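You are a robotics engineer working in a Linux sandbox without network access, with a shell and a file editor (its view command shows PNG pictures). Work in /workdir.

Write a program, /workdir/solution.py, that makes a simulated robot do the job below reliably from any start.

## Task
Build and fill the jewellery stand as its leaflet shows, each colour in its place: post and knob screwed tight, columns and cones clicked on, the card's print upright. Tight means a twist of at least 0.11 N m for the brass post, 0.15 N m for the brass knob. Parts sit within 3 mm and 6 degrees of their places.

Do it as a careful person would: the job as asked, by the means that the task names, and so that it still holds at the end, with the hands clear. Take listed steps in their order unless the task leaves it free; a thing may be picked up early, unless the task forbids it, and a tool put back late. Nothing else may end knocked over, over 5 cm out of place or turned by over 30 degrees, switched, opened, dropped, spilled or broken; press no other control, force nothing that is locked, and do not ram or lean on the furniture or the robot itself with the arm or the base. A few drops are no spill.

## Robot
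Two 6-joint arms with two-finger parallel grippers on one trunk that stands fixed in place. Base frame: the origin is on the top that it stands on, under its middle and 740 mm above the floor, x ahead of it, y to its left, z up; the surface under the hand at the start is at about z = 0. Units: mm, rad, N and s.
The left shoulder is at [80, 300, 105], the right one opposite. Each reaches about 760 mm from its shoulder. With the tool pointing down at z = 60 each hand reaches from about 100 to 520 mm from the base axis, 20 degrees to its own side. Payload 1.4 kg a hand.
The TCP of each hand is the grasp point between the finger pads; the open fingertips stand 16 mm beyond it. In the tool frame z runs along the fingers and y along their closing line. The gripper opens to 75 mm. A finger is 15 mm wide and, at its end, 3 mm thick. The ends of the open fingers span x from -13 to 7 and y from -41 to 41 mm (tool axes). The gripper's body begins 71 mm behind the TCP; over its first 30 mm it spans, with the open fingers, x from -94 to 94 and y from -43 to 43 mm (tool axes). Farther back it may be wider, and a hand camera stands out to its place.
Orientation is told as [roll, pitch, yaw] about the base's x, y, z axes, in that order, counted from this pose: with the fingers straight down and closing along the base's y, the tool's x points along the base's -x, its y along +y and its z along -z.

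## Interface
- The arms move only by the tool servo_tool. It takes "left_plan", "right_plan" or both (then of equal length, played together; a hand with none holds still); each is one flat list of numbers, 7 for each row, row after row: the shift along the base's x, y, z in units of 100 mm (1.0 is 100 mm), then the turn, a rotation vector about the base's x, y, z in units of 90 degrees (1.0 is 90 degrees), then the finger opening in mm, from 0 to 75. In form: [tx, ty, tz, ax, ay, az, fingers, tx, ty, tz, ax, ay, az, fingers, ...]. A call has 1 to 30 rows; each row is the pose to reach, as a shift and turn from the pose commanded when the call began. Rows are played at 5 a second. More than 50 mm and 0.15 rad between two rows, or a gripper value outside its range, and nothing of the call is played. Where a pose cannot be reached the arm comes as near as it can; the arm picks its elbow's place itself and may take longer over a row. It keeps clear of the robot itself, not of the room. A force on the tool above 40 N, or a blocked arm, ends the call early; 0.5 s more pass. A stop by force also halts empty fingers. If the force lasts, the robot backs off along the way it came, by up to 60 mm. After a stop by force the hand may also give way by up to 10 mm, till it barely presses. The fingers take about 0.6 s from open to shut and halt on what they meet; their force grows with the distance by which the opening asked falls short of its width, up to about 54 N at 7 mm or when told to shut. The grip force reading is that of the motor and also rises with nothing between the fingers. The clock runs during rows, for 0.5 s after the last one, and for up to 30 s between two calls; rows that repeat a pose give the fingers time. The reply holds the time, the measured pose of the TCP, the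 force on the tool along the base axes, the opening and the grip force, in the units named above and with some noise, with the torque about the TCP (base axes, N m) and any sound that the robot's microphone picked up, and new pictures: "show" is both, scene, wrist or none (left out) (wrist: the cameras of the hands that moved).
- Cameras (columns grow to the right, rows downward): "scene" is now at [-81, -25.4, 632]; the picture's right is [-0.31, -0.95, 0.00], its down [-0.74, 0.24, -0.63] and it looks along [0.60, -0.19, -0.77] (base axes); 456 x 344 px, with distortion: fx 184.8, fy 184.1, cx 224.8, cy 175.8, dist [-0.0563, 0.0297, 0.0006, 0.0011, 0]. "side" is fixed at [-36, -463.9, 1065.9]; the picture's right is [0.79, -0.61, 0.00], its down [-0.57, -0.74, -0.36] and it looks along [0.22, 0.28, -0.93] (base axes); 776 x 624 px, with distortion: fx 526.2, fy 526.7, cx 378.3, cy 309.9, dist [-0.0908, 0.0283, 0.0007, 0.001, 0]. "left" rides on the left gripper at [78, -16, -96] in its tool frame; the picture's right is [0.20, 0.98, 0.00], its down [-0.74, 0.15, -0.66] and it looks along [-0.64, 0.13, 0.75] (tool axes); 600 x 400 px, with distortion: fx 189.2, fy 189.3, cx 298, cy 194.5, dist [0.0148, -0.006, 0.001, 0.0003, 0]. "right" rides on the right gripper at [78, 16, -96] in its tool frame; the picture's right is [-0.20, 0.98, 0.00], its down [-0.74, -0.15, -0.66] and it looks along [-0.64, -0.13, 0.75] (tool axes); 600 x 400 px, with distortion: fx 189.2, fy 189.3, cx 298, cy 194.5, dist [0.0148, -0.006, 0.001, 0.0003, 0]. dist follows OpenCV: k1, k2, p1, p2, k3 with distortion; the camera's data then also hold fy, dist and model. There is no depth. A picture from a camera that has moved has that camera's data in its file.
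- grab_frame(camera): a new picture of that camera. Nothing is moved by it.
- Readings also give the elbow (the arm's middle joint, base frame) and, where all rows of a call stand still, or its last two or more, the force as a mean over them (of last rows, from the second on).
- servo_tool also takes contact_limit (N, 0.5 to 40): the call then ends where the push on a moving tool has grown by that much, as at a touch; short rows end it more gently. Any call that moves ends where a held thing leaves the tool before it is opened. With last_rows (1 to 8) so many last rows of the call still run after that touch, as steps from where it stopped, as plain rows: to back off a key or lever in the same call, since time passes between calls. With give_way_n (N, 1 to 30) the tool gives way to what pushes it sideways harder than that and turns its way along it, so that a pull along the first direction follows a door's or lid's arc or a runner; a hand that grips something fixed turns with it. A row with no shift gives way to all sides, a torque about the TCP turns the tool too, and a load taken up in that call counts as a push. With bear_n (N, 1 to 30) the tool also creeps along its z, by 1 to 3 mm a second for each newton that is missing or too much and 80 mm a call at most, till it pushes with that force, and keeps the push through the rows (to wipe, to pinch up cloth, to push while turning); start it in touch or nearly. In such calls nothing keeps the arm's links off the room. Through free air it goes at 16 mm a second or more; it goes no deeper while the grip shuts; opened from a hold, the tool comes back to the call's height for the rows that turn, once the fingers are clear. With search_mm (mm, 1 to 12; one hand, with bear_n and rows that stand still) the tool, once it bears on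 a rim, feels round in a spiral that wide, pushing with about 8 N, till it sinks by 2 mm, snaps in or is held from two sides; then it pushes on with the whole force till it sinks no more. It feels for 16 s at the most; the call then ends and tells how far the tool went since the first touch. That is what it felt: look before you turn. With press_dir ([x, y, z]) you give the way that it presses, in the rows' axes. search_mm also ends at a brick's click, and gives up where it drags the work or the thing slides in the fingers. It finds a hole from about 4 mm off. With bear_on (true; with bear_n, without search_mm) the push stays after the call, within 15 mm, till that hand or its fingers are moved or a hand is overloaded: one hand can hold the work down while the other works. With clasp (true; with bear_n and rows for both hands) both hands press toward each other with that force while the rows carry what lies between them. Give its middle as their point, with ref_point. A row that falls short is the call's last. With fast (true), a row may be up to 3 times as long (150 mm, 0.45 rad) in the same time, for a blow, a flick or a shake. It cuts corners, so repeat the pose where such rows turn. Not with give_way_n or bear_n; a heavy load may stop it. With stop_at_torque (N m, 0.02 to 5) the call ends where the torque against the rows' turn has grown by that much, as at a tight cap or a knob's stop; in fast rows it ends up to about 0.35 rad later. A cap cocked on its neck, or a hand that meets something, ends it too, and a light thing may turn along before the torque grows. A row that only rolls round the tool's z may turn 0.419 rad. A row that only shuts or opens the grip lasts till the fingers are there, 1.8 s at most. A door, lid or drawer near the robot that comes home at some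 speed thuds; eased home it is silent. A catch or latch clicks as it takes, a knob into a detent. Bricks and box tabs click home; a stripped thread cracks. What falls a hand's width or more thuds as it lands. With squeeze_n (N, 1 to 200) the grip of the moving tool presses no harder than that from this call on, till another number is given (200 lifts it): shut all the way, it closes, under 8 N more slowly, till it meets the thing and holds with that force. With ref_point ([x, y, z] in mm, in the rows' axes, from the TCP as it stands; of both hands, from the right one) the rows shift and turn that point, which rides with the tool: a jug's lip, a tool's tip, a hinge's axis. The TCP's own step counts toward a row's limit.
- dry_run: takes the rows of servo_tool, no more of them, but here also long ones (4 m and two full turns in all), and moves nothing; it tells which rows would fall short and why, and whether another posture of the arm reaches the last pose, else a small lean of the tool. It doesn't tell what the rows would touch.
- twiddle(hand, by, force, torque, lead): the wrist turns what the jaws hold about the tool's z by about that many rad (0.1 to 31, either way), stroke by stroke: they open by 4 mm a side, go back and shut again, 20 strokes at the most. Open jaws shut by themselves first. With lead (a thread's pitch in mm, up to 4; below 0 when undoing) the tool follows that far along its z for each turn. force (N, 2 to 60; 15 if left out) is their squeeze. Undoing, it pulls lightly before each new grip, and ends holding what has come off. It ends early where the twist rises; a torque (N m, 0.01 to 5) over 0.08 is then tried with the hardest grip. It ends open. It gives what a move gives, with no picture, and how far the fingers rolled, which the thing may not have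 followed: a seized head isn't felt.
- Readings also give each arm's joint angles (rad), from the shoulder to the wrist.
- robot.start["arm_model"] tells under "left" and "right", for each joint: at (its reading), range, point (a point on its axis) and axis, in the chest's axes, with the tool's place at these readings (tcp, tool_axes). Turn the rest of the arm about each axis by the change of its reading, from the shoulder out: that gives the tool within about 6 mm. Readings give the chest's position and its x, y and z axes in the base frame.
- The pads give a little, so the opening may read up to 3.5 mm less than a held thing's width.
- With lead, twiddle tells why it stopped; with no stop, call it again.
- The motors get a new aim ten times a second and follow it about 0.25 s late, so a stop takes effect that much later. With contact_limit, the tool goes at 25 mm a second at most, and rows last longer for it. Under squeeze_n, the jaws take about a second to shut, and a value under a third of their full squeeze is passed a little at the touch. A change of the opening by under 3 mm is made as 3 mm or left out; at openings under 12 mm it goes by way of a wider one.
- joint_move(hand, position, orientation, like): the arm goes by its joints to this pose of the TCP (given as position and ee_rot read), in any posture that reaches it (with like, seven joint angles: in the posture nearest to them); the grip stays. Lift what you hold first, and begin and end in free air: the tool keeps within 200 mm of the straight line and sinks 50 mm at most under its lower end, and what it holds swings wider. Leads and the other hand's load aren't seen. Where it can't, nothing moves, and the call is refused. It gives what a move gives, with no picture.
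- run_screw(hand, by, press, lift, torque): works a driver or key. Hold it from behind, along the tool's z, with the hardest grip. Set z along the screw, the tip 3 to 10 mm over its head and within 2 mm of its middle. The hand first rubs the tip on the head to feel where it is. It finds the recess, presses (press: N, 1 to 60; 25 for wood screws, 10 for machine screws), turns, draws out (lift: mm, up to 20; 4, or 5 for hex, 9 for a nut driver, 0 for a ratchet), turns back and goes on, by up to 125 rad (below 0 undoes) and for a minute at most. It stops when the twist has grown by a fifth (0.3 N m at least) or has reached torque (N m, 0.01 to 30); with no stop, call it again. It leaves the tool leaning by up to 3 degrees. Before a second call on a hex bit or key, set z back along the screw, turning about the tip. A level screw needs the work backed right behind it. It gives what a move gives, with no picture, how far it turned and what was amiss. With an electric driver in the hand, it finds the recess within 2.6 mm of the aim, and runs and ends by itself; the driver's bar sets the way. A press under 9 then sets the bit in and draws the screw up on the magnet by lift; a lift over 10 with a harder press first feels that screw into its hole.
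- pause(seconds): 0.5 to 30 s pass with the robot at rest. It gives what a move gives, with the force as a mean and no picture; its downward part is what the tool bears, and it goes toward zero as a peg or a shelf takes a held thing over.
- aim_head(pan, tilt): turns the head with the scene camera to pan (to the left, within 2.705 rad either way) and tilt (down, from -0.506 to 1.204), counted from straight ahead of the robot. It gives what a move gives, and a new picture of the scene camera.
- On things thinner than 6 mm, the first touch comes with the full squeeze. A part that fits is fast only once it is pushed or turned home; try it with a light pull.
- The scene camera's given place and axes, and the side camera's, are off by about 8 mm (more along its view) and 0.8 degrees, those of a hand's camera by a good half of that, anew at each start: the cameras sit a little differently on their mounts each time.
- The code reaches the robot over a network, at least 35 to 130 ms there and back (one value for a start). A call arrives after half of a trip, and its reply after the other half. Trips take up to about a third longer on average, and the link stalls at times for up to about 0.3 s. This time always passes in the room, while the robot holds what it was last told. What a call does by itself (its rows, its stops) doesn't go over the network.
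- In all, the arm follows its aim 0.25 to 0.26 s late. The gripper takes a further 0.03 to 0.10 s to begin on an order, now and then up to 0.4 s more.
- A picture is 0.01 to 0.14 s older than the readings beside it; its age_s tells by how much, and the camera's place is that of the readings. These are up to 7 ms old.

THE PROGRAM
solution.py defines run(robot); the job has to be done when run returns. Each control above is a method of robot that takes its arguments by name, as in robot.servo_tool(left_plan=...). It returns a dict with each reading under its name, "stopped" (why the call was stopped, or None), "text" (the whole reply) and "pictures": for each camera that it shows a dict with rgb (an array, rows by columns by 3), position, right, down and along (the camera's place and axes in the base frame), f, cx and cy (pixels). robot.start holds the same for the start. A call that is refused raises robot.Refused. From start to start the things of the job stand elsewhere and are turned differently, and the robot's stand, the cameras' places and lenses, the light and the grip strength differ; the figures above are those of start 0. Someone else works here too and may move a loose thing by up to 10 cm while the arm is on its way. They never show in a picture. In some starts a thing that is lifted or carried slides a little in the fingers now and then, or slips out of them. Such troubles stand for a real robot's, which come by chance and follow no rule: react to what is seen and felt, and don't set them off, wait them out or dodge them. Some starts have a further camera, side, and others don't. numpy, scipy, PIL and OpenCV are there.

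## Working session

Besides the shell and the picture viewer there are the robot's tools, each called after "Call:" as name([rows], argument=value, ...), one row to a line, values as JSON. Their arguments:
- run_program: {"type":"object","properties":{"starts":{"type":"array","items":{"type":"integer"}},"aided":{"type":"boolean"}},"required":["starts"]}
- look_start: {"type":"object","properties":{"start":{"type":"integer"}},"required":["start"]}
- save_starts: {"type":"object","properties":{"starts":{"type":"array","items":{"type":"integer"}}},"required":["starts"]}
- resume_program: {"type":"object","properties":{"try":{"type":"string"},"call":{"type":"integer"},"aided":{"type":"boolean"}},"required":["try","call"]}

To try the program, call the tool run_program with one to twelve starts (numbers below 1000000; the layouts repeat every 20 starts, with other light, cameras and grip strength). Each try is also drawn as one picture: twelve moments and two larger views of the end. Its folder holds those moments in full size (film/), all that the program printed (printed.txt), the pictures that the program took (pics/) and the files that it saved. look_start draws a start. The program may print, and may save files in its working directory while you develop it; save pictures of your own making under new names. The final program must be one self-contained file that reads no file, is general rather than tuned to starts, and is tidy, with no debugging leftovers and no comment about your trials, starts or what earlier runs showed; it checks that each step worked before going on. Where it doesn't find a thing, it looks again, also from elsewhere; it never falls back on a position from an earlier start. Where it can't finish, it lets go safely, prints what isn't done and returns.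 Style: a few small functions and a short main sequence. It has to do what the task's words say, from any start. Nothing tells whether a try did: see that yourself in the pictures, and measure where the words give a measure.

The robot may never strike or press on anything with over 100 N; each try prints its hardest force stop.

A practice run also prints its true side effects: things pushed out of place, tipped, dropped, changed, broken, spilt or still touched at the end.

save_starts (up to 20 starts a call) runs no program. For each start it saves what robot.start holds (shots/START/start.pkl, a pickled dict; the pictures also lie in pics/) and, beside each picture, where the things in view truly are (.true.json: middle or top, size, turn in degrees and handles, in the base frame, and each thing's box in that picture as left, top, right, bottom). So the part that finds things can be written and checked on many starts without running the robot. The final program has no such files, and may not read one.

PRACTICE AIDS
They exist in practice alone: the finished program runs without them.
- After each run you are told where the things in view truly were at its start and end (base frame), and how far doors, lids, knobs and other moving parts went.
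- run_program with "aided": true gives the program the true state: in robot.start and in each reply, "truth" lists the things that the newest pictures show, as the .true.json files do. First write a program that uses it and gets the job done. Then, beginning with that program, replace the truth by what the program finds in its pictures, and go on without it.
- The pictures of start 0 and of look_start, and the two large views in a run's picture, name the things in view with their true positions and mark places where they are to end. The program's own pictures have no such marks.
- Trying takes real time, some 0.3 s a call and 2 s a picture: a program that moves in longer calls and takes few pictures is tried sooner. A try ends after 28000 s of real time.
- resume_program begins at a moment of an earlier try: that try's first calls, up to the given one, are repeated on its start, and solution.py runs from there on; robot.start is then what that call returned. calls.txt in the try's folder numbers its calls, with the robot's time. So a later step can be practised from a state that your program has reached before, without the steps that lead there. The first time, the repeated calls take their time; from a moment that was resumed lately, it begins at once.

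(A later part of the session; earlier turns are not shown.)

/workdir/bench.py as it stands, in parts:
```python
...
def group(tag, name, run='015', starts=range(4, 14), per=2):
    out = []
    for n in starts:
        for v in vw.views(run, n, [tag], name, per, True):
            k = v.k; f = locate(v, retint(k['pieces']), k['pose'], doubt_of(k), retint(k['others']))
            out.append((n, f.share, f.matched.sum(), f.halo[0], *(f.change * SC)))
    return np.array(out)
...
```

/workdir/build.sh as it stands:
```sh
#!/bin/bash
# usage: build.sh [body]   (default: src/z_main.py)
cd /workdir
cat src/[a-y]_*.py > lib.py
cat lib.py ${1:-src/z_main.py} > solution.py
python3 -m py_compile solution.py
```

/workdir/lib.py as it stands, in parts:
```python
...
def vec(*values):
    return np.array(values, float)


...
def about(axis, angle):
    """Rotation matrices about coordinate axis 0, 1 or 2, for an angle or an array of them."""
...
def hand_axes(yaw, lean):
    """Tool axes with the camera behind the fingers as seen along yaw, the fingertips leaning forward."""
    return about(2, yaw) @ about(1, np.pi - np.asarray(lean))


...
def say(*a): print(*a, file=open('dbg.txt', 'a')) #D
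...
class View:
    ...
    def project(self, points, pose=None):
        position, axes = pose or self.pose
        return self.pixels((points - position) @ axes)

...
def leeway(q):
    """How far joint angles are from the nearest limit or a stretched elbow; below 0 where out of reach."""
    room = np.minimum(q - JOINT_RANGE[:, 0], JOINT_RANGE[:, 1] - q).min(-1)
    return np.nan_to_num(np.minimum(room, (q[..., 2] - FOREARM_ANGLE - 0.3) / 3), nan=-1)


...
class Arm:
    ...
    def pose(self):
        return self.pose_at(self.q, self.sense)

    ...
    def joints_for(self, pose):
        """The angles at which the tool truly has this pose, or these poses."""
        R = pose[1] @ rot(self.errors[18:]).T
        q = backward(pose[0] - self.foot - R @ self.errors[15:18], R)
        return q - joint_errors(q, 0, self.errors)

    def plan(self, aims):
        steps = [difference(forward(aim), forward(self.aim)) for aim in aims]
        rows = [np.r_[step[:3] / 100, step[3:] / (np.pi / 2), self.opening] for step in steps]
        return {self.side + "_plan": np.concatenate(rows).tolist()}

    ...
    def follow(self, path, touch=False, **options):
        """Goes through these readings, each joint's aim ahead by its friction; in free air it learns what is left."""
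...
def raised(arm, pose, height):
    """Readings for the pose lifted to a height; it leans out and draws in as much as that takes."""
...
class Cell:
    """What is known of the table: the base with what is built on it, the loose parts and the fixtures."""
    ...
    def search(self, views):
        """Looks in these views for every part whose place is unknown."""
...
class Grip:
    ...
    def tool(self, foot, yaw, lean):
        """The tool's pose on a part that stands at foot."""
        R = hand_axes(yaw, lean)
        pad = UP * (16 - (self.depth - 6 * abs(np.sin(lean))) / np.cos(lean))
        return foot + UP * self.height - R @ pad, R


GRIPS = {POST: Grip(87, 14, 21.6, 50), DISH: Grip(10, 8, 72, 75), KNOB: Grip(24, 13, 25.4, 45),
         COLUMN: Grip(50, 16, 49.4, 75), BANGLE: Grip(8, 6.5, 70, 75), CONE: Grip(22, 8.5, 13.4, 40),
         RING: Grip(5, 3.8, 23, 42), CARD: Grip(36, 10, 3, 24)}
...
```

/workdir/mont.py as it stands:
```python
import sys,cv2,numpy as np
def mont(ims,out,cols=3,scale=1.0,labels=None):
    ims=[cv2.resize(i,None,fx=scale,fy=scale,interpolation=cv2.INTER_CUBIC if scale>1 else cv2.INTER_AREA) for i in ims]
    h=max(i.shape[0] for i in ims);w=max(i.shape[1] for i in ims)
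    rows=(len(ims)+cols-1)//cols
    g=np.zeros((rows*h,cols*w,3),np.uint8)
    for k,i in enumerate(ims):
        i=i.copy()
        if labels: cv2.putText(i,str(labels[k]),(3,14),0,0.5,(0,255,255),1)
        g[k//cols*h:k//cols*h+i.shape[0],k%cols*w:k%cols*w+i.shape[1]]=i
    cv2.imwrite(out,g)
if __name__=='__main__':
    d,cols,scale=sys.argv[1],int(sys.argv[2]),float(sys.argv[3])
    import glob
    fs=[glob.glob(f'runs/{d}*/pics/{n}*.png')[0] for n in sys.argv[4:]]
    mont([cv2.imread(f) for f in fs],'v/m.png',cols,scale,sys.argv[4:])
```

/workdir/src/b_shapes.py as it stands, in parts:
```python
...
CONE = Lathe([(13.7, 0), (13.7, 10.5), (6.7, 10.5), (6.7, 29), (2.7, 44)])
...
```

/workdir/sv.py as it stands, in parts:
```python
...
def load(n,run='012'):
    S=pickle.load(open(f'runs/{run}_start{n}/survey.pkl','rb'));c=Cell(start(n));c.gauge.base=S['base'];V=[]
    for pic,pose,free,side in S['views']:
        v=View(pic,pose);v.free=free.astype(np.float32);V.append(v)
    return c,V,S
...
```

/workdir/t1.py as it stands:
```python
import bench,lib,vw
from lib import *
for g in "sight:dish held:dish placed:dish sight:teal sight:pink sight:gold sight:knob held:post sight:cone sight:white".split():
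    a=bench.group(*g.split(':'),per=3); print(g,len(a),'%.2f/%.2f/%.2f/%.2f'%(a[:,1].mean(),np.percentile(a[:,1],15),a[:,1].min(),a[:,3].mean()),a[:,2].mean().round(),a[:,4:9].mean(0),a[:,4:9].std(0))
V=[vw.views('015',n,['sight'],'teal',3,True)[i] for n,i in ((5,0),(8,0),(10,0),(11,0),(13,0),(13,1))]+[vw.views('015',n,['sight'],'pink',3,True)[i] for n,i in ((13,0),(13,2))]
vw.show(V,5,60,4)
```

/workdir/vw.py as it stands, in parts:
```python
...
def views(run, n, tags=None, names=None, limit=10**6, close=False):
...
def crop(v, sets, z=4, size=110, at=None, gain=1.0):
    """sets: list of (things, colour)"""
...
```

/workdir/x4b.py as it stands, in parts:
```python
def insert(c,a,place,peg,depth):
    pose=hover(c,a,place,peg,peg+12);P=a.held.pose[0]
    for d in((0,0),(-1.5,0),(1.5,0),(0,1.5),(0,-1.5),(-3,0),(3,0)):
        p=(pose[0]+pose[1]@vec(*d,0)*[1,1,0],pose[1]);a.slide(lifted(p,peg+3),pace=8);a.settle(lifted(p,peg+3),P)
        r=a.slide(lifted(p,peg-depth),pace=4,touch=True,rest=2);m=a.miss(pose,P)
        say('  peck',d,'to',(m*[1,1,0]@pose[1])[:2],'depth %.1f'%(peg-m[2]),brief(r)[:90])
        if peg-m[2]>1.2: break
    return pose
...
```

```bash
cd /workdir; ls runs | tail -14; ls runs/015_start4; du -sh runs; df -h . | tail -1; sed -n '/^pick post/,/^pick dish/p' runs/015_start4/dbg.txt | grep -v "gauge\|sink" | cut -c1-170 | head -70
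```

```text
014_start0
014_start1
014_start2
014_start3
015_start10
015_start11
015_start12
015_start13
015_start4
015_start5
015_start6
015_start7
015_start8
015_start9
calls.txt
dbg.txt
film
film.png
pics
printed.txt
solution.py
views.pkl
3.4G	runs
/dev/vda        252G  5.1G   77G   7% /
pick post right [ 330.5 -664.7    9.5] cost 1.2 t90
  reach 0 lack 0 [ 329.8 -663.6   99.5] yaw -1.05 lean 0.40 top 144
  sight holder [100  46 105] [181  94 116] [  0.7  -3.8  -0.6 -13.2   2.7   4.2]
  sight holder [87 61 78] [164  94  93] [-2.2  2.   0.4 -6.2  0.5 -5.3]
  settled 4 [-1.1  0.1 -1.7] [ -0.1   4.6 -13.6   5.8  -0.4  -1.2]
  down [ 0.7 -0.4  3.1] t103 F[2.7, -3.8, -0.3] M[-0.02, 0.04, 0.01] w49.9 f0 
  shut t104 F[2.2, -3.2, 0.2] M[0.0, 0.05, 0.07] w20.6 f51 
  held [54] [107] [  0.2  -0.6  -1.1  -9.6 -11.3   4.1]  [54] [  2.1  -0.3  -3.7  -9.1 -32.6   3.6] w 20.6
put post t107
  reach 0 lack 0 [ 362.7 -235.   104. ] yaw 0.26 lean 0.38 top 223
  held [84] [138] [ -0.3  -0.4  -0.2 -14.6  -6.9   6.3]  [83] [ -1.1  -0.5   0.5 -14.6   2.9   6.8] w 20.6
  held [60] [134] [ -0.4  -0.7  -0.1 -12.3  -8.4   5.4]  [62] [ -1.3  -0.7   0.7 -12.6   1.8   5.8] w 20.6
  settled 3 [-0.2  0.3  0. ] [  2.   -1.8 -12.1  -0.5   0.5   2.4]
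  peck (0, 5) at [ 0.2  6.  10.4] depth -1.0 felt 0.0 t119 F[-1.0, 0.9, 5.7] M[-0.02, 0.19, -0.06] w20.6 f50 
  held [67] [132] [ -0.3  -0.6  -0.3 -13.6  -3.2   6. ]  [62] [ -0.8  -0.7   0.1 -12.9   4.6   6.2] w 20.6
  settled 3 [ 0.3  0.2 -1.3] [  1.4  -4.2 -11.3   1.8  -2.2  -2.6]
  peck (0, 0) at [ 2.4 -0.6  0.3] depth 9.1 felt 1.0 t129 F[0.5, 2.0, 6.5] M[-0.19, 0.09, 0.04] w20.6 f51 
  placed post [89] [188] [-0.2  0.5  4.1 -4.9  0.5 -0. ]
tighten post 0 34 t133
  reach 0 lack 0 [ 361.7 -235.5  111.8] yaw 0.26 lean 0.20 top 156
  placed post [129] [163] [-0.3  0.5  3.9  3.  -1.7 -0. ]
  settled 2 [-0.4  0.5 -0.1] [-1.5 -0.4 -6.3  4.3  1.6  6.4]
  stroke [ 0.5 -3.5 -1.4] 3.30 t151 F[2.8, -0.5, 2.4] M[0.03, -0.2, 0.07] w21.1 f25 
  placed post [139] [163] [-0.3  0.5  3.4  5.5 -3.7  0. ]
  settled 0 [ 0.7  0.5 -0.4] [-1.6 -3.  -5.   5.8  0.2 -1.6]
  stroke [ 0.2 -1.7 -2.2] 3.28 t173 F[3.5, -0.2, 1.2] M[0.09, -0.24, 0.04] w21.1 f25 
  placed post [130] [165] [-0.3  0.3  2.9  3.4 -5.1 -0. ]
  settled 4 [0.1 0.8 0.6] [ 0.5 -1.4 -3.3  2.8 -0.4  4.5]
  stroke [-0.9 -1.6 -0.4] 3.29 t195 F[3.0, 0.0, 1.8] M[0.05, -0.15, 0.07] w21.0 f25 
  placed post [135] [163] [-0.4  0.5  2.6  5.  -2.3  0. ]
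  settled 0 [-0.9  0.1 -0. ] [-2.1  0.  -6.6  5.6 -1.3 -5.2]
  stroke [-0.3 -2.3 -1.2] 3.29 t217 F[2.3, 0.4, 0.5] M[0.07, -0.22, 0.09] w21.1 f24 
  placed post [134] [162] [-0.3  0.3  2.4  3.5  0.4  0. ]
  settled 0 [ 0.7 -0.4 -0.1] [-2.1 -1.7 -5.4  5.6 -2.4 -5.7]
  stroke [-0.6 -0.1 -1.8] 3.29 t236 F[3.3, -0.5, 0.7] M[0.03, -0.17, 0.1] w21.0 f25 
  placed post [133] [164] [-0.3  0.4  1.7  4.3 -2.6 -0. ]
  settled 0 [0.8 0.1 0. ] [-1.6 -5.7 -1.6  3.7 -1.6 -5. ]
  stroke [-0.2 -0.9 -1.5] 3.29 t256 F[3.6, 0.5, 0.1] M[0.04, -0.19, 0.08] w21.0 f25 
  placed post [135] [163] [-0.3  0.5  1.2  6.1 -2.  -0. ]
  settled 0 [-1.  -0.   0.6] [-3.4 -4.8 -2.9  3.2 -1.5 -5.9]
  stroke [-0.2 -0.9 -1.3] 3.29 t277 F[4.1, 0.2, 1.6] M[0.13, -0.06, 0.1] w21.1 f25 
  twist 30 t281 F[0.4, 1.2, -0.1] M[0.05, -0.42, 0.07] w20.8 f50 
  twist 28 t282 F[0.0, 1.4, 0.1] M[-0.03, -0.39, 0.1] w20.8 f50 
  twist 30 t284 F[0.3, 1.6, -0.3] M[-0.03, -0.44, 0.06] w20.8 f50 
  twist 30 t285 F[-1.3, 2.2, 0.9] M[-0.06, -0.46, 0.03] w20.8 f50 
  twist 28 t286 F[-0.5, 1.3, 0.4] M[-0.05, -0.48, 0.07] w20.8 f50 
  twist 27 t288 F[1.0, 1.5, 0.5] M[-0.06, -0.51, 0.08] w20.8 f49 
  twist 26 t289 F[-3.2, 0.8, -0.7] M[-0.07, -0.53, 0.08] w20.8 f50 
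  twist 25 t291 F[-0.7, 1.4, 0.3] M[-0.09, -0.5, 0.03] w20.8 f49 
  placed post [137] [167] [ 0.   0.6  0.3  5.9 -8.   0.1]
  settled 0 [-0.1  0.3  2.1] [-4.6 -4.5 -0.5  1.5 -2.1 -6.8]
  STOP t308 F[-0.3, 0.9, 0.1] M[-0.08, -0.04, -0.26] w20.8 f25 stopped in row 16 (right hand): the torque grew by the amount asked; the commanded pose is now the measured
  stroke [-0.4  0.1  1.1] 1.77 t309 F[-0.7, -0.3, -0.2] M[-0.09, -0.02, -0.05] w20.8 f25 
  twist 17 t313 F[-0.4, 0.1, 0.7] M[-0.02, -0.06, 0.3] w20.6 f50 
  twist 18 t314 F[-1.2, 0.9, -0.1] M[0.02, -0.12, 0.22] w20.6 f50 
  twist 18 t316 F[-0.5, 0.4, 0.4] M[0.02, -0.18, 0.25] w20.6 f50 
  twist 19 t317 F[-2.0, 0.6, -0.4] M[0.0, -0.18, 0.29] w20.6 f49 
  twist 18 t319 F[-0.8, 1.5, 0.2] M[-0.1, -0.17, 0.25] w20.6 f50 
  twist 7 t320 F[-1.0, 0.8, 0.5] M[-0.07, -0.11, 0.42] w20.6 f49 
  placed post [128] [156] [ 0.7 -0.1  0.2 -3.3 -1.7  0. ]
  reach 0 lack -1 [ 257.6 -500.2  196.4] yaw -0.75 lean 0.15 top 199
pick dish right [ 302.3 -525.7   -2.7] cost 0.0 t328
```

```bash
cd /workdir; python3 - <<'E'
import json,glob,numpy as np
for n in range(20):
    seen={}
    for f in glob.glob(f'shots/{n}/pics/*.true.json'):
        d=json.load(open(f)); d=d if isinstance(d,list) else d.get('things',d)
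        for t in d:
            p=t.get('middle') or t.get('top'); seen[(t['name'],tuple(np.round(p[:2])))]=p
    print(n,[(k[0][:12],int(k[1][0]),int(k[1][1]),int(np.hypot(k[1][0]-60,k[1][1]+300))) for k in seen if np.hypot(k[1][0]-60,k[1][1]+300)<170])
E
grep -h "found cone\|found knob" runs/015_start*/dbg.txt | python3 -c "
import sys,re,numpy as np
for l in sys.stdin:
    x=[float(a) for a in re.search(r'\[(.*?)\]',l).group(1).split()]
    r=np.hypot(x[0]-60,x[1]+300)
    if r<150: print(l.split()[1],x,round(r))
"; grep -h -A3 "^pick cone" runs/015_start{4,10}/dbg.txt | grep "pick\|reach" | cut -c1-120 | head -20; grep -h "STOP" runs/015_start12/dbg.txt | tail -1 | cut -c1-400; grep -h "would\|short" runs/015_start12/calls.txt | tail -2 | cut -c1-400
```

```text
cone [130.2, -369.9, 0.3] 99
cone [163.3, -305.2, 0.2] 103
cone [126.6, -327.0, -0.1] 72
knob [115.0, -407.6, -0.4] 121
knob [112.7, -406.8, -0.4] 119
knob [117.8, -403.2, -0.3] 118
knob [118.6, -404.0, -0.3] 119
knob [113.2, -406.1, -0.4] 119
knob [112.7, -406.6, -0.4] 119
knob [133.9, -408.4, -0.3] 131
cone [131.6, -389.1, 0.2] 114
pick cone right [ 364.6 -438.1   -2.8] cost 0.2 t1574
  reach 0 lack 0 [ 363.1 -437.2   27.6] yaw -0.52 lean 0.20 top 81
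pick cone right [ 119.3 -328.9    2.9] cost 6.8 t1629
  reach 0 lack -12 [ 231.5 -273.6  201. ] yaw 0.22 lean 0.30 top 206
pick cone right [ 119.3 -328.9    2.9] cost 6.8 t1642
  reach 0 lack -11 [ 231.6 -273.8  201. ] yaw 0.22 lean 0.30 top 206
pick cone right [ 119.3 -328.9    2.9] cost 6.8 t1656
  reach 0 lack -10 [ 231.7 -273.9  201. ] yaw 0.22 lean 0.30 top 206
pick cone right [ 119.3 -328.9    2.9] cost 6.8 t1670
  reach 0 lack -10 [ 200.5 -518.8  215. ] yaw -1.00 lean 0.50 top 222
pick cone right [ 119.3 -328.9    2.9] cost 5.9 t1684
  reach 0 lack -8 [ 231.7 -274.1  201. ] yaw 0.22 lean 0.30 top 206
pick cone right [ 119.3 -328.9    2.9] cost 5.9 t1698
  reach 0 lack -11 [ 231.7 -274.1  201. ] yaw 0.22 lean 0.30 top 206
pick cone right [ 119.3 -328.9    2.9] cost 5.9 t1711
  reach 0 lack -8 [ 231.9 -274.1  201. ] yaw 0.22 lean 0.30 top 206
pick cone right [ 119.3 -328.9    2.9] cost 5.9 t1725
  reach 0 lack -9 [ 200.5 -518.8  215. ] yaw -1.00 lean 0.50 top 222
pick cone right [ 473.1 -352.5   -0.9] cost 0.5 t1040
  reach 0 lack 0 [ 471.6 -353.4   29.5] yaw 0.52 lean 0.20 top 72
  STOP t1778 F[1.7, 0.3, 10.4] M[0.05, -0.07, -0.01] w12.4 f58 right hand out of reach, approached as far as the arm can: row 7 (row 7: the arm would meet the robot's body; short by 5.0 mm and 0.017 rad)Traceback (most recent call last):
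  File "<stdin>", line 7, in <module>
TypeError: 'NoneType' object is not subscriptable
```

```bash
cd /workdir; for n in 4 5 7 8 11 12 13; do echo "== $n"; sed -n '/^pick card/,$p' runs/015_start$n/dbg.txt | grep "peck\|held\|shut\|reach\|rails" | awk '/held/{if(h++>1)next} {print}' | sed 's/  */ /g; s/\[ /[/g; s/ \]/]/g; s/ t[0-9]* F.*w/ w/' | cut -c1-100 | head -14; done
```

```text
== 4
== 5
 reach 0 lack 0 [258.6 -675. 50.4] yaw -1.68 lean 0.20 top 80
 shut w2.1 f53 
 held [49] [68] [0.3 -0.5 -0.3 1.5 -8.5 -4.5] [49] [1.1 -0.3 -1.5 3.4 -17.2 -3.4] w 2.1
 reach 0 lack 0 [284.8 -337. 61.8] yaw -1.32 lean 0.19 top 106
 held [0] [0] [0. 0. 0. 0. 0. 0.] [0] [0. 0. 0. 0. 0. 0.] w 2.1
 peck (0, 5) at [-1.7 3.4 9.4] depth 1.0 felt 0.0 w2.1 f53 
 peck (0, 0) at [-1.3 -0.5 7.] depth 3.4 felt -1.0 w2.1 f52 
 peck (-1.5, 0) at [-3.5 -3.3 10.5] depth -0.1 felt -1.0 w2.1 f53 
 peck (1.5, 0) at [2.5 -0.7 6.1] depth 4.3 felt -1.0 w2.1 f53 
 peck (0, 1.5) at [-0. 2.9 10.6] depth -0.2 felt -1.0 w2.1 f53 
 peck (0, -1.5) at [-0.4 -1.1 6.9] depth 3.5 felt -1.0 w2.1 f53 
 peck (0, 0) at [0.3 -0. -1.5] depth 11.9 felt -1.0 w2.1 f52 
 reach 0 lack 0 [272. -358.6 117.] yaw 0.34 lean 0.30 top 118
 rails 1.0 0.020567436
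== 7
== 8
 reach 0 lack 0 [297. -641.1 49.4] yaw -1.83 lean 0.20 top 79
 shut w2.0 f51 
 held [58] [68] [1.2 -0.5 -0.2 -1.1 4.1 -8.2] [56] [2.1 -0.2 -2.4 -1.2 0.6 -5.9] w 2.0
 reach 0 lack 0 [253.3 -338.4 61.1] yaw -1.50 lean 0.21 top 183
 held [0] [0] [0. 0. 0. 0. 0. 0.] [0] [0. 0. 0. 0. 0. 0.] w 2.0
 peck (0, 5) at [0.4 4.9 11.7] depth -1.3 felt 0.0 w2.0 f51 
 peck (0, 0) at [-0.7 -1.3 6.1] depth 4.3 felt 1.3 w2.0 f51 
 peck (-1.5, 0) at [-1.9 -0.7 6.4] depth 4.0 felt 1.3 w2.0 f51 
 peck (1.5, 0) at [2.2 -0.3 5.2] depth 5.2 felt 1.3 w2.0 f51 
 peck (0, 1.5) at [-0.7 -1.1 6.3] depth 4.1 felt 1.3 w2.0 f51 
 peck (0, -1.5) at [-0.6 -5. 10.] depth 0.4 felt 1.3 w2.0 f51 
 peck (0, 0) at [-0.2 0.1 6.4] depth 4.0 felt 1.3 w2.0 f51 
 peck (-3, 0) at [-3.6 -0.5 6.3] depth 4.1 felt 1.3 w2.0 f50 
 peck (3, 0) at [1.2 -3.4 10.5] depth -0.1 felt 1.3 w2.0 f51 
== 11
 reach 0 lack 0 [256.5 -667.2 51.6] yaw -1.80 lean 0.20 top 84
 shut w2.0 f51 
 held [53] [68] [1.1 -0.3 -0. 5.1 9.8 -1.2] [53] [1.4 -0.2 -1.2 4.3 13.2 -0.1] w 2.0
 reach 0 lack 0 [267.4 -326.5 62.5] yaw -1.60 lean 0.21 top 199
 held [0] [0] [0. 0. 0. 0. 0. 0.] [0] [0. 0. 0. 0. 0. 0.] w 2.0
 peck (0, 5) at [-0.9 6.2 10.8] depth -0.4 felt 0.0 w2.0 f51 
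 peck (0, 0) at [-0.4 -1.3 -1.6] depth 12.0 felt 0.4 w2.0 f51 
 reach 0 lack 0 [249.5 -350.4 123.2] yaw 0.38 lean 0.30 top 163
 rails 1.0 0.01246474
 reach 0 lack -15 [200.5 -518.8 215.] yaw -1.00 lean 0.50 top 220
== 12
== 13
```

```bash
cd /workdir; sed -n '/^pick card/,$p' runs/015_start8/dbg.txt | grep "peck\|TROUB\|pick\|rails" | sed 's/  */ /g; s/\[ /[/g; s/ \]/]/g; s/ w2.*//' | cut -c1-110 | tail -16; python3 - <<'E'
import vw
from lib import *
from mont import mont
ims=[]
V=vw.views('015',8,['held'],['cone','card'])
for v in [V[3],V[-1],V[-4]]:
    t=[o for o in v.k['others'] if o.name=='slot'][0]
    ims.append(vw.crop(v,[([t],(0,0,255))] if 0 else [],4,130,at=v.project(t.pose[0])))
V=vw.views('015',8,['placed'],['column'])
v=V[-1]; t=[o for o in v.k['others'] if o.name=='slot'][0]
ims.append(vw.crop(v,[],4,130,at=v.project(t.pose[0])))
mont(ims,'v/m.png',2,1,['a','b','c','d'])
E
```

```text
 peck (1.5, 0) at [2.2 -0.3 5.2] depth 5.2 felt 1.3 t1804 F[2.8, 0.1, 4.0] M[-0.09, 0.07, 0.01]
 peck (0, 1.5) at [-0.7 -1.1 6.3] depth 4.1 felt 1.3 t1815 F[-0.5, -1.3, 9.1] M[0.21, 0.12, 0.04]
 peck (0, -1.5) at [-0.6 -5. 10.] depth 0.4 felt 1.3 t1820 F[0.0, 0.9, 8.6] M[0.2, 0.11, -0.02]
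 peck (0, 0) at [-0.2 0.1 6.4] depth 4.0 felt 1.3 t1827 F[-1.7, 0.2, 7.9] M[0.21, 0.08, 0.0]
 peck (-3, 0) at [-3.6 -0.5 6.3] depth 4.1 felt 1.3 t1836 F[-1.6, -0.7, 7.4] M[0.15, 0.11, -0.02]
 peck (3, 0) at [1.2 -3.4 10.5] depth -0.1 felt 1.3 t1845 F[-0.5, -1.0, 7.9] M[0.23, 0.13, 0.08]
 peck (-1.5, 2) at [-1.1 -0.2 6.4] depth 4.0 felt 1.3 t1852 F[1.9, -0.5, 8.0] M[0.13, 0.16, 0.0]
 peck (1.5, -2) at [2.6 -0.8 5.3] depth 5.1 felt 1.3 t1862 F[-0.4, -0.8, 8.9] M[-0.17, 0.05, -0.05]
 peck (1.5, 2) at [1.4 1.9 10.3] depth 0.1 felt 1.3 t1870 F[-1.8, -1.5, 8.6] M[0.24, 0.08, 0.02]
 peck (-1.5, -2) at [-0.9 -1.3 6.4] depth 4.0 felt 1.3 t1879 F[0.2, -0.6, 9.1] M[0.17, 0.11, 0.0]
 peck (-4.5, 0) at [-5.7 -0.2 6.4] depth 4.0 felt 1.3 t1887 F[-0.3, 0.7, 7.9] M[0.12, 0.1, -0.06]
 peck (4.5, 0) at [4.7 -0.7 5.8] depth 4.6 felt 1.3 t1897 F[2.6, -0.3, 3.7] M[-0.12, 0.07, 0.03]
TROUBLE Trouble('the card does not go on') t1897
 peck (0, 5) at [-1.3 3.1 11.4] depth -1.0 felt 0.0 t1917 F[-0.2, 0.7, 10.0] M[0.19, 0.11, 0.05]
 peck (0, 0) at [0.2 -0.1 -1.3] depth 11.7 felt 1.0 t1929 F[-2.4, 0.4, 8.3] M[0.18, 0.09, 0.02]
 rails 1.0 0.01219912
```

View /workdir/v/m.png

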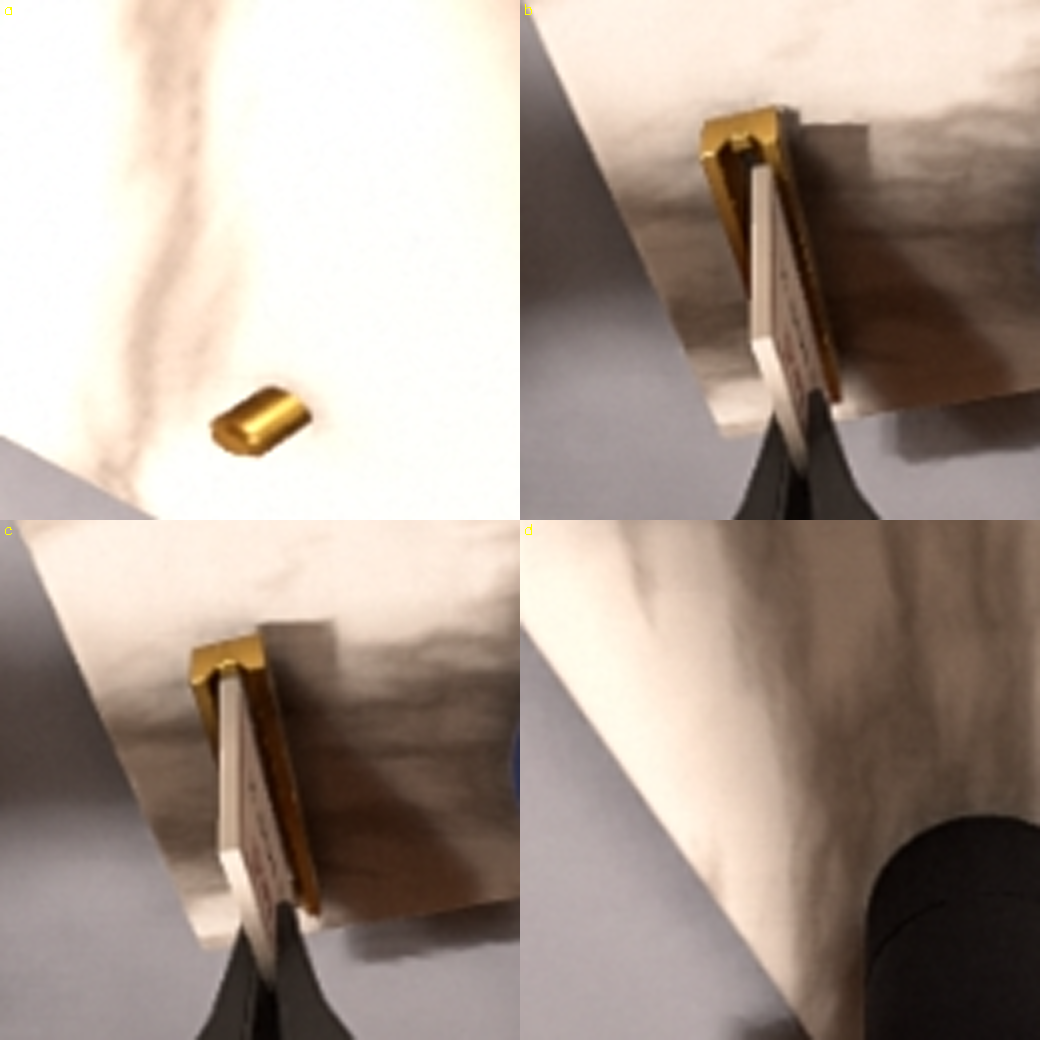

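```bash
cd /workdir; python3 - <<'E'
import json,glob,numpy as np
f=glob.glob('shots/4/pics/*.true.json')[0]; d=json.load(open(f)); print(str(d)[:400])
for n in range(20):
    seen={}
    for f in glob.glob(f'shots/{n}/pics/*.true.json'):
        d=json.load(open(f)); d=d if isinstance(d,list) else d.get('things',d)
        for t in d:
            p=next((v for k,v in t.items() if isinstance(v,list) and len(v)==3 and k!='size'),None)
            if p: seen[(t['name'],tuple(np.round(p[:2])))]=p
    print(n,[(k[0][:12],int(k[1][0]),int(k[1][1]),int(np.hypot(k[1][0]-60,k[1][1]+300))) for k in seen if np.hypot(k[1][0]-60,k[1][1]+300)<130], end='; ')
E
cat > /tmp/cones.py <<'E'
import pickle,sys
sys.path.insert(0,'/workdir')
E
ls runs/012_start0; cat sv.py | head -30
```

```text
{'time_s': 0.0, 'things': [{'name': 'marble base', 'centre': [330.0, -241.0, 19.0], 'size': [300.0, 170.0, 38.0], 'yaw': -80.0, 'tilt': 0, 'foot_top_z': [0.0, 38.0], 'box': [337, 210, 515, 346]}, {'name': 'red bangle', 'centre': [486.0, 3.0, 8.0], 'size': [70.0, 70.0, 16.0], 'yaw': -159.0, 'tilt': 0, 'foot_top_z': [0.0, 16.0], 'box': [268, 209, 305, 243]}, {'name': 'yellow bangle', 'centre': [179.
0 []; 1 []; 2 []; 3 []; 4 [('ring cone', 134, -326, 78)]; 5 []; 6 []; 7 []; 8 []; 9 [('ring cone', 124, -391, 111)]; 10 [('ring cone', 116, -368, 88)]; 11 [('ring cone', 169, -301, 109)]; 12 []; 13 []; 14 [('ring cone', 135, -336, 83)]; 15 [('ring cone', 139, -343, 89)]; 16 [('ring cone', 145, -334, 91)]; 17 []; 18 [('ring cone', 178, -329, 121)]; 19 []; calls.txt
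dbg.txt
film
film.png
pics
printed.txt
solution.py
survey.pkl
from t1 import *
def load(n,run='012'):
    S=pickle.load(open(f'runs/{run}_start{n}/survey.pkl','rb'));c=Cell(start(n));c.gauge.base=S['base'];V=[]
    for pic,pose,free,side in S['views']:
        v=View(pic,pose);v.free=free.astype(np.float32);V.append(v)
    return c,V,S
KINDS=[Thing('column',COLUMN,'black',(0,0,0)),Thing('dish',DISH,'mint',(0,0,0)),Thing('post',POST,'brass',(0,0,8)),Thing('knob',KNOB,'brass',(0,0,0)),Thing('cone',CONE,'black',(0,0,0))]
KINDS+=[Thing(k+' bangle',BANGLE,{'white':'light'}.get(k,k),(0,0,0)) for k in 'red blue yellow white green purple'.split()]
KINDS+=[Thing(k+' ring',RING,{'gold':'brass'}.get(k,k),(0,0,0)) for k in 'gold pink teal'.split()]
def true_at(n,name):
    T=truth(n)
    if name=='post': return [vec(*t['centre'])*[1,1,0]+about(2,np.radians(t['yaw']))@vec(0,66,8) for t in T if t['name']=='price card']
    return [vec(*t['centre'])*[1,1,0] for t in T if name in t['name']]
```

```bash
cd /workdir; cat > x8.py <<'E'
def run(robot):
    cell = Cell(robot); arm = cell.right
    arm.follow([raised(arm, arm.pose, 200)])
    arm.follow([arm.joints_for((arm.foot + about(2, -0.4) @ vec(200, 0, 110), hand_axes(-0.4, -0.2)))])
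    arm.opening = 40
    for r in (55, 65, 75, 85, 100):
        for lean in (-0.9, -0.8, -0.7, -0.6, -0.5, -0.4, -0.2, 0):
            row = ''
            for turn in (-1.6, -1.2, -0.8, -0.4, -0.2, 0, 0.2, 0.4, 0.8, 1.2, 1.6):
                pose = GRIPS[CONE].tool(arm.foot + about(2, -0.4) @ vec(r, 0, 0), -0.4 + turn, lean)
                q = arm.joints_for(pose)
                if leeway(q) < 0: row += '-'; continue
                t = robot.dry_run(**arm.plan([q]))['text']
                row += '#' if 'short' not in t else 'b' if 'body' in t else 's' if 'itself' in t else '?'
                if row[-1] != '#' and turn == 0: say(r, lean, q, t[:300])
            say('map', r, lean, row)
E
./build.sh x8.py
```

```text
(no output)
```

Call:
run_program(starts=[4], aided=true)

```text
start 4: the program ran to its end; ended at 52 s after 442 calls; force stops 0; side effects: none; picture: runs/016_start4/film.png
truly, at the start (base frame, mm): marble base middle [330.0, -241.0, 19.0], turned -80.0 degrees; red bangle middle [486.0, 3.0, 8.0], turned -159.0 degrees; yellow bangle middle [179.0, -26.0, 8.0], turned 177.0 degrees; green bangle middle [350.0, 104.0, 8.0], turned -176.0 degrees; blue bangle middle [252.0, 96.0, 8.0], turned 179.0 degrees; white bangle middle [459.0, 130.0, 8.0], turned 163.0 degrees; purple bangle middle [356.0, -15.0, 8.0], turned 174.0 degrees; gold ring middle [388.0, 233.0, 5.0], turned 164.0 degrees; pink ring middle [328.0, 220.0, 5.0], turned -176.0 degrees; teal ring middle [169.0, 173.0, 5.0], turned -145.0 degrees; trinket dish middle [315.0, -521.0, 8.0], turned 159.0 degrees; price card middle [281.0, -639.0, 31.0], turned -110.0 degrees; bangle column middle [450.0, -445.0, 41.0], turned -90.0 degrees; bangle column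 middle [431.0, -581.0, 41.0], turned -67.0 degrees; ring cone middle [134.0, -326.0, 22.0], turned -74.0 degrees; ring cone middle [282.0, -435.0, 22.0], turned -91.0 degrees
truly, at the end (base frame, mm): marble base middle [330.0, -241.0, 19.0], turned -80.0 degrees; red bangle middle [486.0, 3.0, 8.0], turned -159.0 degrees; yellow bangle middle [179.0, -26.0, 8.0], turned 177.0 degrees; green bangle middle [350.0, 104.0, 8.0], turned -176.0 degrees; blue bangle middle [252.0, 96.0, 8.0], turned 179.0 degrees; white bangle middle [459.0, 130.0, 8.0], turned 163.0 degrees; purple bangle middle [356.0, -15.0, 8.0], turned 174.0 degrees; gold ring middle [388.0, 233.0, 5.0], turned 164.0 degrees; pink ring middle [328.0, 220.0, 5.0], turned -176.0 degrees; teal ring middle [169.0, 173.0, 5.0], turned -145.0 degrees; trinket dish middle [315.0, -521.0, 8.0], turned 159.0 degrees; price card middle [281.0, -639.0, 31.0], turned -110.0 degrees; bangle column middle [450.0, -445.0, 41.0], turned -90.0 degrees; bangle column middle [431.0, -581.0, 41.0], turned -67.0 degrees; ring cone middle [134.0, -326.0, 22.0], turned -74.0 degrees; ring cone middle [282.0, -435.0, 22.0], turned -91.0 degrees
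```

```bash
cd /workdir; grep "^map" runs/016_start4/dbg.txt | awk '{printf "%s %s %s | ", $2,$3,$4; if (NR%4==0) print ""}'; grep -v "^map" runs/016_start4/dbg.txt | grep "^65\|^85" | cut -c1-260 | head -9
```

```text
55 -0.9 bbbbbbbbbbb | 55 -0.8 bbbbbbbbbbb | 55 -0.7 bbbbbbbbbbb | 55 -0.6 bbbbbbbbbbb | 
55 -0.5 bbbbbbbbbbb | 55 -0.4 bbbbbbbbbbb | 55 -0.2 bbbbbbbbbbb | 55 0 bbbbbbbbbbb | 
65 -0.9 bbbbb##bbbb | 65 -0.8 bbbbbbbbbbb | 65 -0.7 bbbbbbbbbbb | 65 -0.6 bbbbbbbbbbb | 
65 -0.5 bbbbbbbbbbb | 65 -0.4 bbbbbbbbbbb | 65 -0.2 bbbbbbbbbbb | 65 0 bbbbbbbbbbb | 
75 -0.9 bbb######bb | 75 -0.8 bbb#####bbb | 75 -0.7 bbb###bbbbb | 75 -0.6 bbbbbbbbbbb | 
75 -0.5 bbbbbbbbbbb | 75 -0.4 bbbbbbbbbbb | 75 -0.2 bbbbbbbbbbb | 75 0 bbbbbbbbbbb | 
85 -0.9 bbb######bb | 85 -0.8 bbb######bb | 85 -0.7 bbb#####bbb | 85 -0.6 bbb##bbbbbb | 
85 -0.5 bbb#bbbbbbb | 85 -0.4 bbb#bbbbbbb | 85 -0.2 bbbbbbbbbbb | 85 0 bbbbbbbbbbb | 
100 -0.9 bb######### | 100 -0.8 bb######### | 100 -0.7 bb########b | 100 -0.6 bb########b | 
100 -0.5 bb####bbb#b | 100 -0.4 bb###bbbb#b | 100 -0.2 bb##bbbbbbb | 100 0 bb#bbbbbbbb | 
65 -0.8 [-0.4  0.3  2.3  1.3  0.  -0. ] right hand would fall short: row 1 (row 1: the arm would meet the robot's body; short by 6.0 mm and 0.017 rad; no clear posture reaches the last pose from here; it does with the tool turned by [-0.175, 0.07, 0.192] rad a
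65 -0.7 [-0.4  0.2  2.4  1.3  0.  -0. ] right hand would fall short: row 1 (row 1: the arm would meet the robot's body; short by 18.0 mm and 0.052 rad; no clear posture reaches the last pose from here; it does with the tool turned by [0.105, 0.244, 0.0] rad ab
65 -0.6 [-0.4  0.1  2.4  1.2  0.  -0. ] right hand would fall short: row 1 (row 1: the arm would meet the robot's body; short by 28.0 mm and 0.07 rad; no clear posture reaches the last pose from here; it does with the tool turned by [-0.401, 0.175, 0.297] rad 
65 -0.5 [-0.4 -0.   2.4  1.2  0.   0. ] right hand would fall short: row 1 (row 1: the arm would meet the robot's body; short by 37.0 mm and 0.07 rad; no clear posture reaches the last pose from here; it does with the tool turned by [-0.419, 0.175, 0.244] rad 
65 -0.4 [-0.4 -0.1  2.5  1.2  0.  -0. ] right hand would fall short: row 1 (row 1: the arm would meet the robot's body; short by 46.0 mm and 0.07 rad; no clear posture reaches the last pose from here)
65 -0.2 [-0.4 -0.4  2.6  1.2  0.  -0. ] right hand would fall short: row 1 (row 1: the arm would meet the robot's body; short by 60.0 mm and 0.0 rad; no clear posture reaches the last pose from here)
65 0 [-0.4 -0.6  2.6  1.1 -0.  -0. ] right hand would fall short: row 1 (row 1: the arm would meet the robot's body; short by 73.0 mm and 0.105 rad; no clear posture reaches the last pose from here)
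85 -0.6 [-0.4  0.2  2.3  1.2  0.  -0. ] right hand would fall short: row 1 (row 1: the arm would meet the robot's body; short by 4.0 mm and 0.017 rad; no clear posture reaches the last pose from here; it does with the tool turned by [-0.192, 0.087, 0.14] rad a
85 -0.5 [-0.4  0.1  2.4  1.2  0.  -0. ] right hand would fall short: row 1 (row 1: the arm would meet the robot's body; short by 17.0 mm and 0.035 rad; no clear posture reaches the last pose from here; it does with the tool turned by [-0.07, 0.227, 0.087] rad 
```

```bash
cd /workdir; sed -n '300,303p' runs/015_start4/calls.txt | cut -c1-500; wc runs/015_start4/calls.txt; grep -h "settled" runs/015_start*/dbg.txt | awk '{print $2}' | sort | uniq -c; python3 - <<'E'
import re,glob,numpy as np
np.set_printoptions(precision=1,suppress=True,linewidth=200)
for n in range(4,14):
    B=[];
    for l in open(f'runs/015_start{n}/dbg.txt'):
        if 'settled' in l:
            a=[np.array(x.split(),float) for x in re.findall(r'\[(.*?)\]',l)]; B.append(np.r_[int(l.split()[1]),np.linalg.norm(a[0]*[1,1,.5]),a[1]])
    B=np.array(B); print(n,len(B),B.mean(0),B.std(0)[2:])
E
```

```text
300 676.5 s servo_tool
301 677.5 s servo_tool
302 679.7 s servo_tool
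303 686.0 s servo_tool
 1450  5800 32595 runs/015_start4/calls.txt
    169 0
    202 1
    131 2
     93 3
    233 4
4 62 [ 1.9  1.   0.2 -3.1 -4.2  1.   0.1 -0.9] [2.8 4.1 4.2 4.8 2.  4.5]
5 113 [ 1.9  0.8  0.1 -4.3 -2.  -1.8 -0.  -0.3] [2.8 3.3 4.4 4.2 2.4 3.8]
6 85 [ 1.9  2.5  2.  -1.  -2.5  2.8  1.2  2.4] [ 3.1  4.4  6.2 12.4  9.   4.4]
7 75 [ 2.1  0.9 -0.3 -4.6 -3.1 -1.6  0.5 -0.6] [2.9 5.6 5.6 6.4 4.4 3.3]
8 92 [ 2.3  0.9 -0.8  1.  -7.1 -0.8  0.7 -1. ] [3.3 5.6 4.6 4.4 2.4 3.7]
9 83 [ 2.9  1.  -1.5 -6.3 -5.2  0.1 -0.6 -2.5] [2.6 3.3 4.5 6.  2.7 2.9]
10 68 [ 1.6  0.9  2.5 -4.  -2.6 -2.   0.4 -2.6] [2.9 4.  4.7 4.  4.  3.9]
11 73 [ 1.6  0.7  0.1 -5.4 -0.8 -1.1 -0.8 -0.2] [2.8 3.5 3.9 3.6 2.9 4.2]
12 77 [ 1.9  1.  -1.  -2.  -3.4 -1.8  0.6 -0.9] [2.9 3.9 3.8 3.3 2.6 3.1]
13 100 [ 2.   0.9  0.7 -2.2 -3.8 -2.1 -0.1  0. ] [3.  4.3 3.9 4.5 2.2 3.1]
```

```bash
cd /workdir; for n in 8 9 13; do echo == $n; sed -n '/^put post/,/TROUBLE/p' runs/015_start$n/dbg.txt | grep -v "gauge\|settled\|reach" | sed 's/  */ /g; s/\[ /[/g; s/ \]/]/g; s/ f5.*//' | awk '/held/{sub(/\] \[[0-9]*\] \[[-0-9. ]*\] w.*/,"]")} /sink/{printf "%s>%s ",$2,$3; next} {print}' | cut -c1-190 | tail -12; done
```

```text
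== 8
 twist 43 t227 F[-0.5, 1.1, 0.0] M[0.01, -0.02, 0.06] w20.9
 placed post [1] [165] [0. -0. -0.4 0.2 0.4 -0.]
 stroke [0.8 1.7 -0.9] 3.29 t245 F[4.2, 0.7, 2.1] M[0.02, 0.02, 0.03] w21.4 f24 
 twist 41 t248 F[-1.2, 0.6, -0.8] M[0.03, -0.07, 0.08] w21.1 f49 
 placed post [0] [164] [0. 0. -0.4 -0.6 0.3 0.]
 stroke [-1.9 1.6 -1.] 3.28 t266 F[3.8, 0.6, 2.0] M[-0.01, 0.05, 0.05] w20.7 f24 
 twist 40 t270 F[0.3, 0.0, -0.5] M[0.02, 0.01, 0.06] w20.4
 placed post [10] [156] [0.3 1. -2.1 -34. 9.7 0.2]
 stroke [2.1 0.3 -0.4] 3.30 t289 F[3.2, 1.2, 1.7] M[0.01, -0.03, 0.02] w21.1 f25 
 twist 44 t293 F[0.3, 1.1, 0.9] M[0.04, 0.01, 0.03] w20.9
 placed post [1] [165] [-0. -0.2 0. 6.4 -0.2 -0.]
TROUBLE Trouble('the fingers have not got the post') t307
== 9
7.4>9.4 4.4>9.6  peck (0, 0) at [4.9 2.1 9.6] depth -0.2 felt 1.3 t130 F[0.7, -0.5, 7.8] M[0.01, 0.19, -0.04] w20.9
 held [77] [143] [0.6 -0.4 -0.8 12. 66.4 -6.9]
7.4>10.0 4.4>9.0 1.4>9.3  peck (-1.5, 0) at [6.4 0. 9.3] depth 0.1 felt 1.3 t141 F[-0.3, 0.4, 7.8] M[-0.08, 0.2, 0.03] w20.7
 held [77] [139] [0.5 -0.8 -2.2 16.5 32. -8.7]
7.4>7.2 4.4>4.2 1.4>2.3 -1.6>-1.5 -4.6>-1.5  peck (1.5, 0) at [2.3 0.5 -1.5] depth 10.9 felt 1.3 t153 F[-0.7, 1.3, 5.4] M[-0.03, 0.2, -0.06] w20.7
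 placed post [94] [157] [1.5 -0.6 -8.8 10.7 -6.2 -0.]
tighten post 0 34 t158
 placed post [1] [168] [0. 0. -0.5 -0.3 0.5 0.]
 stroke [2. 0.9 -0.9] 3.29 t176 F[3.5, 1.4, 0.5] M[0.0, 0.05, 0.05] w21.1 f27 
 twist 53 t180 F[-2.6, 0.8, 0.1] M[0.01, -0.02, 0.07] w20.9
 placed post [13] [137] [0.3 0.3 -5.5 -0.9 8.6 0.2]
TROUBLE Trouble('the fingers have not got the post') t194
== 13
put yellow bangle t998
 held [149] [193] [-0.7 -0.3 1.4 0.4 1. 0.2]
 held [143] [193] [-0.8 -0.2 1.4 0.4 0.4 0.1]
62.5>62.4 59.5>59.5 56.5>56.1 53.5>52.9 5.5>5.8 2.5>2.0 -0.5>-1.2 -3.5>-1.6 -6.5>-1.8  laid [-0. 0.4 -1.8] t1016 F[-0.1, 0.3, 6.3] M[-0.24, 0.05, 0.05] w68.1
 held [62] [100] [0.5 -1. -0.3 16.1 -1. -2.4]
 centred [-0.7 0.3 1.] t1019 F[0.1, 0.7, 1.4] M[-0.1, -0.01, 0.0] w68.1
 placed yellow bangle [138] [207] [-1.2 -0.1 -0.1 7.9 -15.7 -0.1]
pick white bangle left [486.3 76.7 0.3] cost 0.3 t1031
 sight white bangle [237] [263] [-0.7 -1.7 0.1 -0.5 -1.8 0.]
 sight white bangle [228] [269] [-0. -0. 1.5 -1.1 -2.7 0.]
 down [-3.2 0.8 -3.3] t1042 F[-2.0, 1.1, -0.4] M[0.04, 0.04, 0.06] w75.1 f0 
TROUBLE Trouble('the fingers do not get down beside the white bangle') t1042
```

```bash
cd /workdir; python3 - <<'E'
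import re,glob,numpy as np
np.set_printoptions(precision=1,suppress=True,linewidth=200)
free=[];stop=[];D={}
for n in range(4,14):
    S=[];name=''
    for l in open(f'runs/015_start{n}/dbg.txt'):
        w=l.split()
        if w[0] in('put','pick'): name=w[1] if w[2] not in('bangle','ring') else w[2]; side='L' if ' left ' in l else 'R'
        if w[0]=='sink': S.append((float(w[1]),float(w[2]),eval(l[l.index('['):])[2]))
        elif S:
            S=np.array(S); 
            if len(S)>2: free+=[(h,r-h,f) for h,r,f in S[:-2]]
            stop.append((S[-1,1]-S[-1,0],S[-1,2],S[-2,1]-S[-1,1] if len(S)>1 else 0)); S=[]
        if w[0]=='down': D.setdefault(name+side,[]).append(np.array(re.search(r'\[(.*?)\]',l).group(1).split(),float))
free=np.array(free);stop=np.array(stop)
print(len(free),np.percentile(free[:,1],[1,5,25,50,75,95,99]),np.percentile(free[:,2],[1,5,50,95,99]))
print(len(stop),np.percentile(stop,[5,50,95],axis=0))
for k,v in D.items(): v=np.array(v); print(k,len(v),v.mean(0),v.std(0),abs(v).max(0))
E
grep -h -B4 "do not get down" runs/015_start*/dbg.txt | grep " down \[" | cut -c1-90
```

```text
1105 [-2.  -1.2 -0.1  0.7  1.6  3.2  5.5] [-0.3  0.4  1.6  2.8  6. ]
495 [[ 2.5  2.8 -0.1]
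 [ 4.9  6.9  0.2]
 [ 8.4 11.7  1.2]]
postR 11 [ 0.1 -0.3  0.5] [0.9 1.  1.4] [2.1 1.7 3.1]
dishR 11 [-1.   1.2 -2.5] [1.5 1.8 2.5] [4.8 4.  7.3]
knobR 7 [-0.3  0.1 -0.1] [0.7 0.7 1.1] [1.4 1.2 1.4]
columnR 27 [-0.9 -0.1 -1.1] [2.4 1.1 2. ] [8.7 2.4 6.6]
bangleL 23 [-0.9  0.3 -1.6] [1.3 0.9 1.5] [3.2 2.1 4.2]
bangleR 68 [-0.1  0.3 -0.8] [1.4 0.7 1. ] [3.8 2.1 3.5]
coneR 31 [ 0.1 -0.2 -0.2] [1.1 0.8 1.1] [2.7 1.8 3.9]
ringL 18 [-0.   0.1 -0.6] [1.1 0.8 1. ] [2.4 2.2 2.2]
ringR 23 [ 0.5  0.1 -0.3] [1.4 0.9 0.6] [4.1 2.6 1.6]
cardR 3 [-0.9  0.1 -0.8] [0.2 0.5 0.5] [1.1 0.9 1.3]
  down [-1.7  0.6 -4.2] t690 F[0.2, 0.7, 1.4] M[0.05, 0.03, -0.02] w74.9 f0 
  down [-3.2  0.8 -3.3] t1042 F[-2.0, 1.1, -0.4] M[0.04, 0.04, 0.06] w75.1 f0 
  down [-0.3  4.  -7.3] t304 F[-0.4, 0.5, 4.5] M[0.14, 0.06, 0.08] w74.9 f0 
  down [-0.4 -1.8 -4.7] t357 F[0.1, 1.2, 1.2] M[0.0, 0.02, -0.04] w74.9 f0 
  down [-4.8  1.2 -6.6] t379 F[4.6, -2.2, 5.7] M[0.23, 0.1, -0.04] w74.9 f0 
  down [-3.  -0.7 -3.9] t860 F[-0.2, -0.5, 3.9] M[0.12, 0.06, 0.02] w74.5 f0 
  down [-8.7  1.8 -6.6] t884 F[1.2, -1.7, 3.7] M[0.14, -0.2, 0.14] w74.9 f0 
  down [-5.7  1.1 -5.6] t903 F[-7.8, 2.4, 0.3] M[0.05, -0.19, 0.07] w74.5 f0 
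  down [-0.8  1.8 -4.2] t1310 F[-0.7, 0.1, 1.9] M[0.0, 0.06, -0.04] w74.9 f0 
  down [-4.8 -1.5 -4.2] t857 F[-4.7, 4.5, -1.2] M[-0.02, -0.08, -0.01] w74.6 f0 
```

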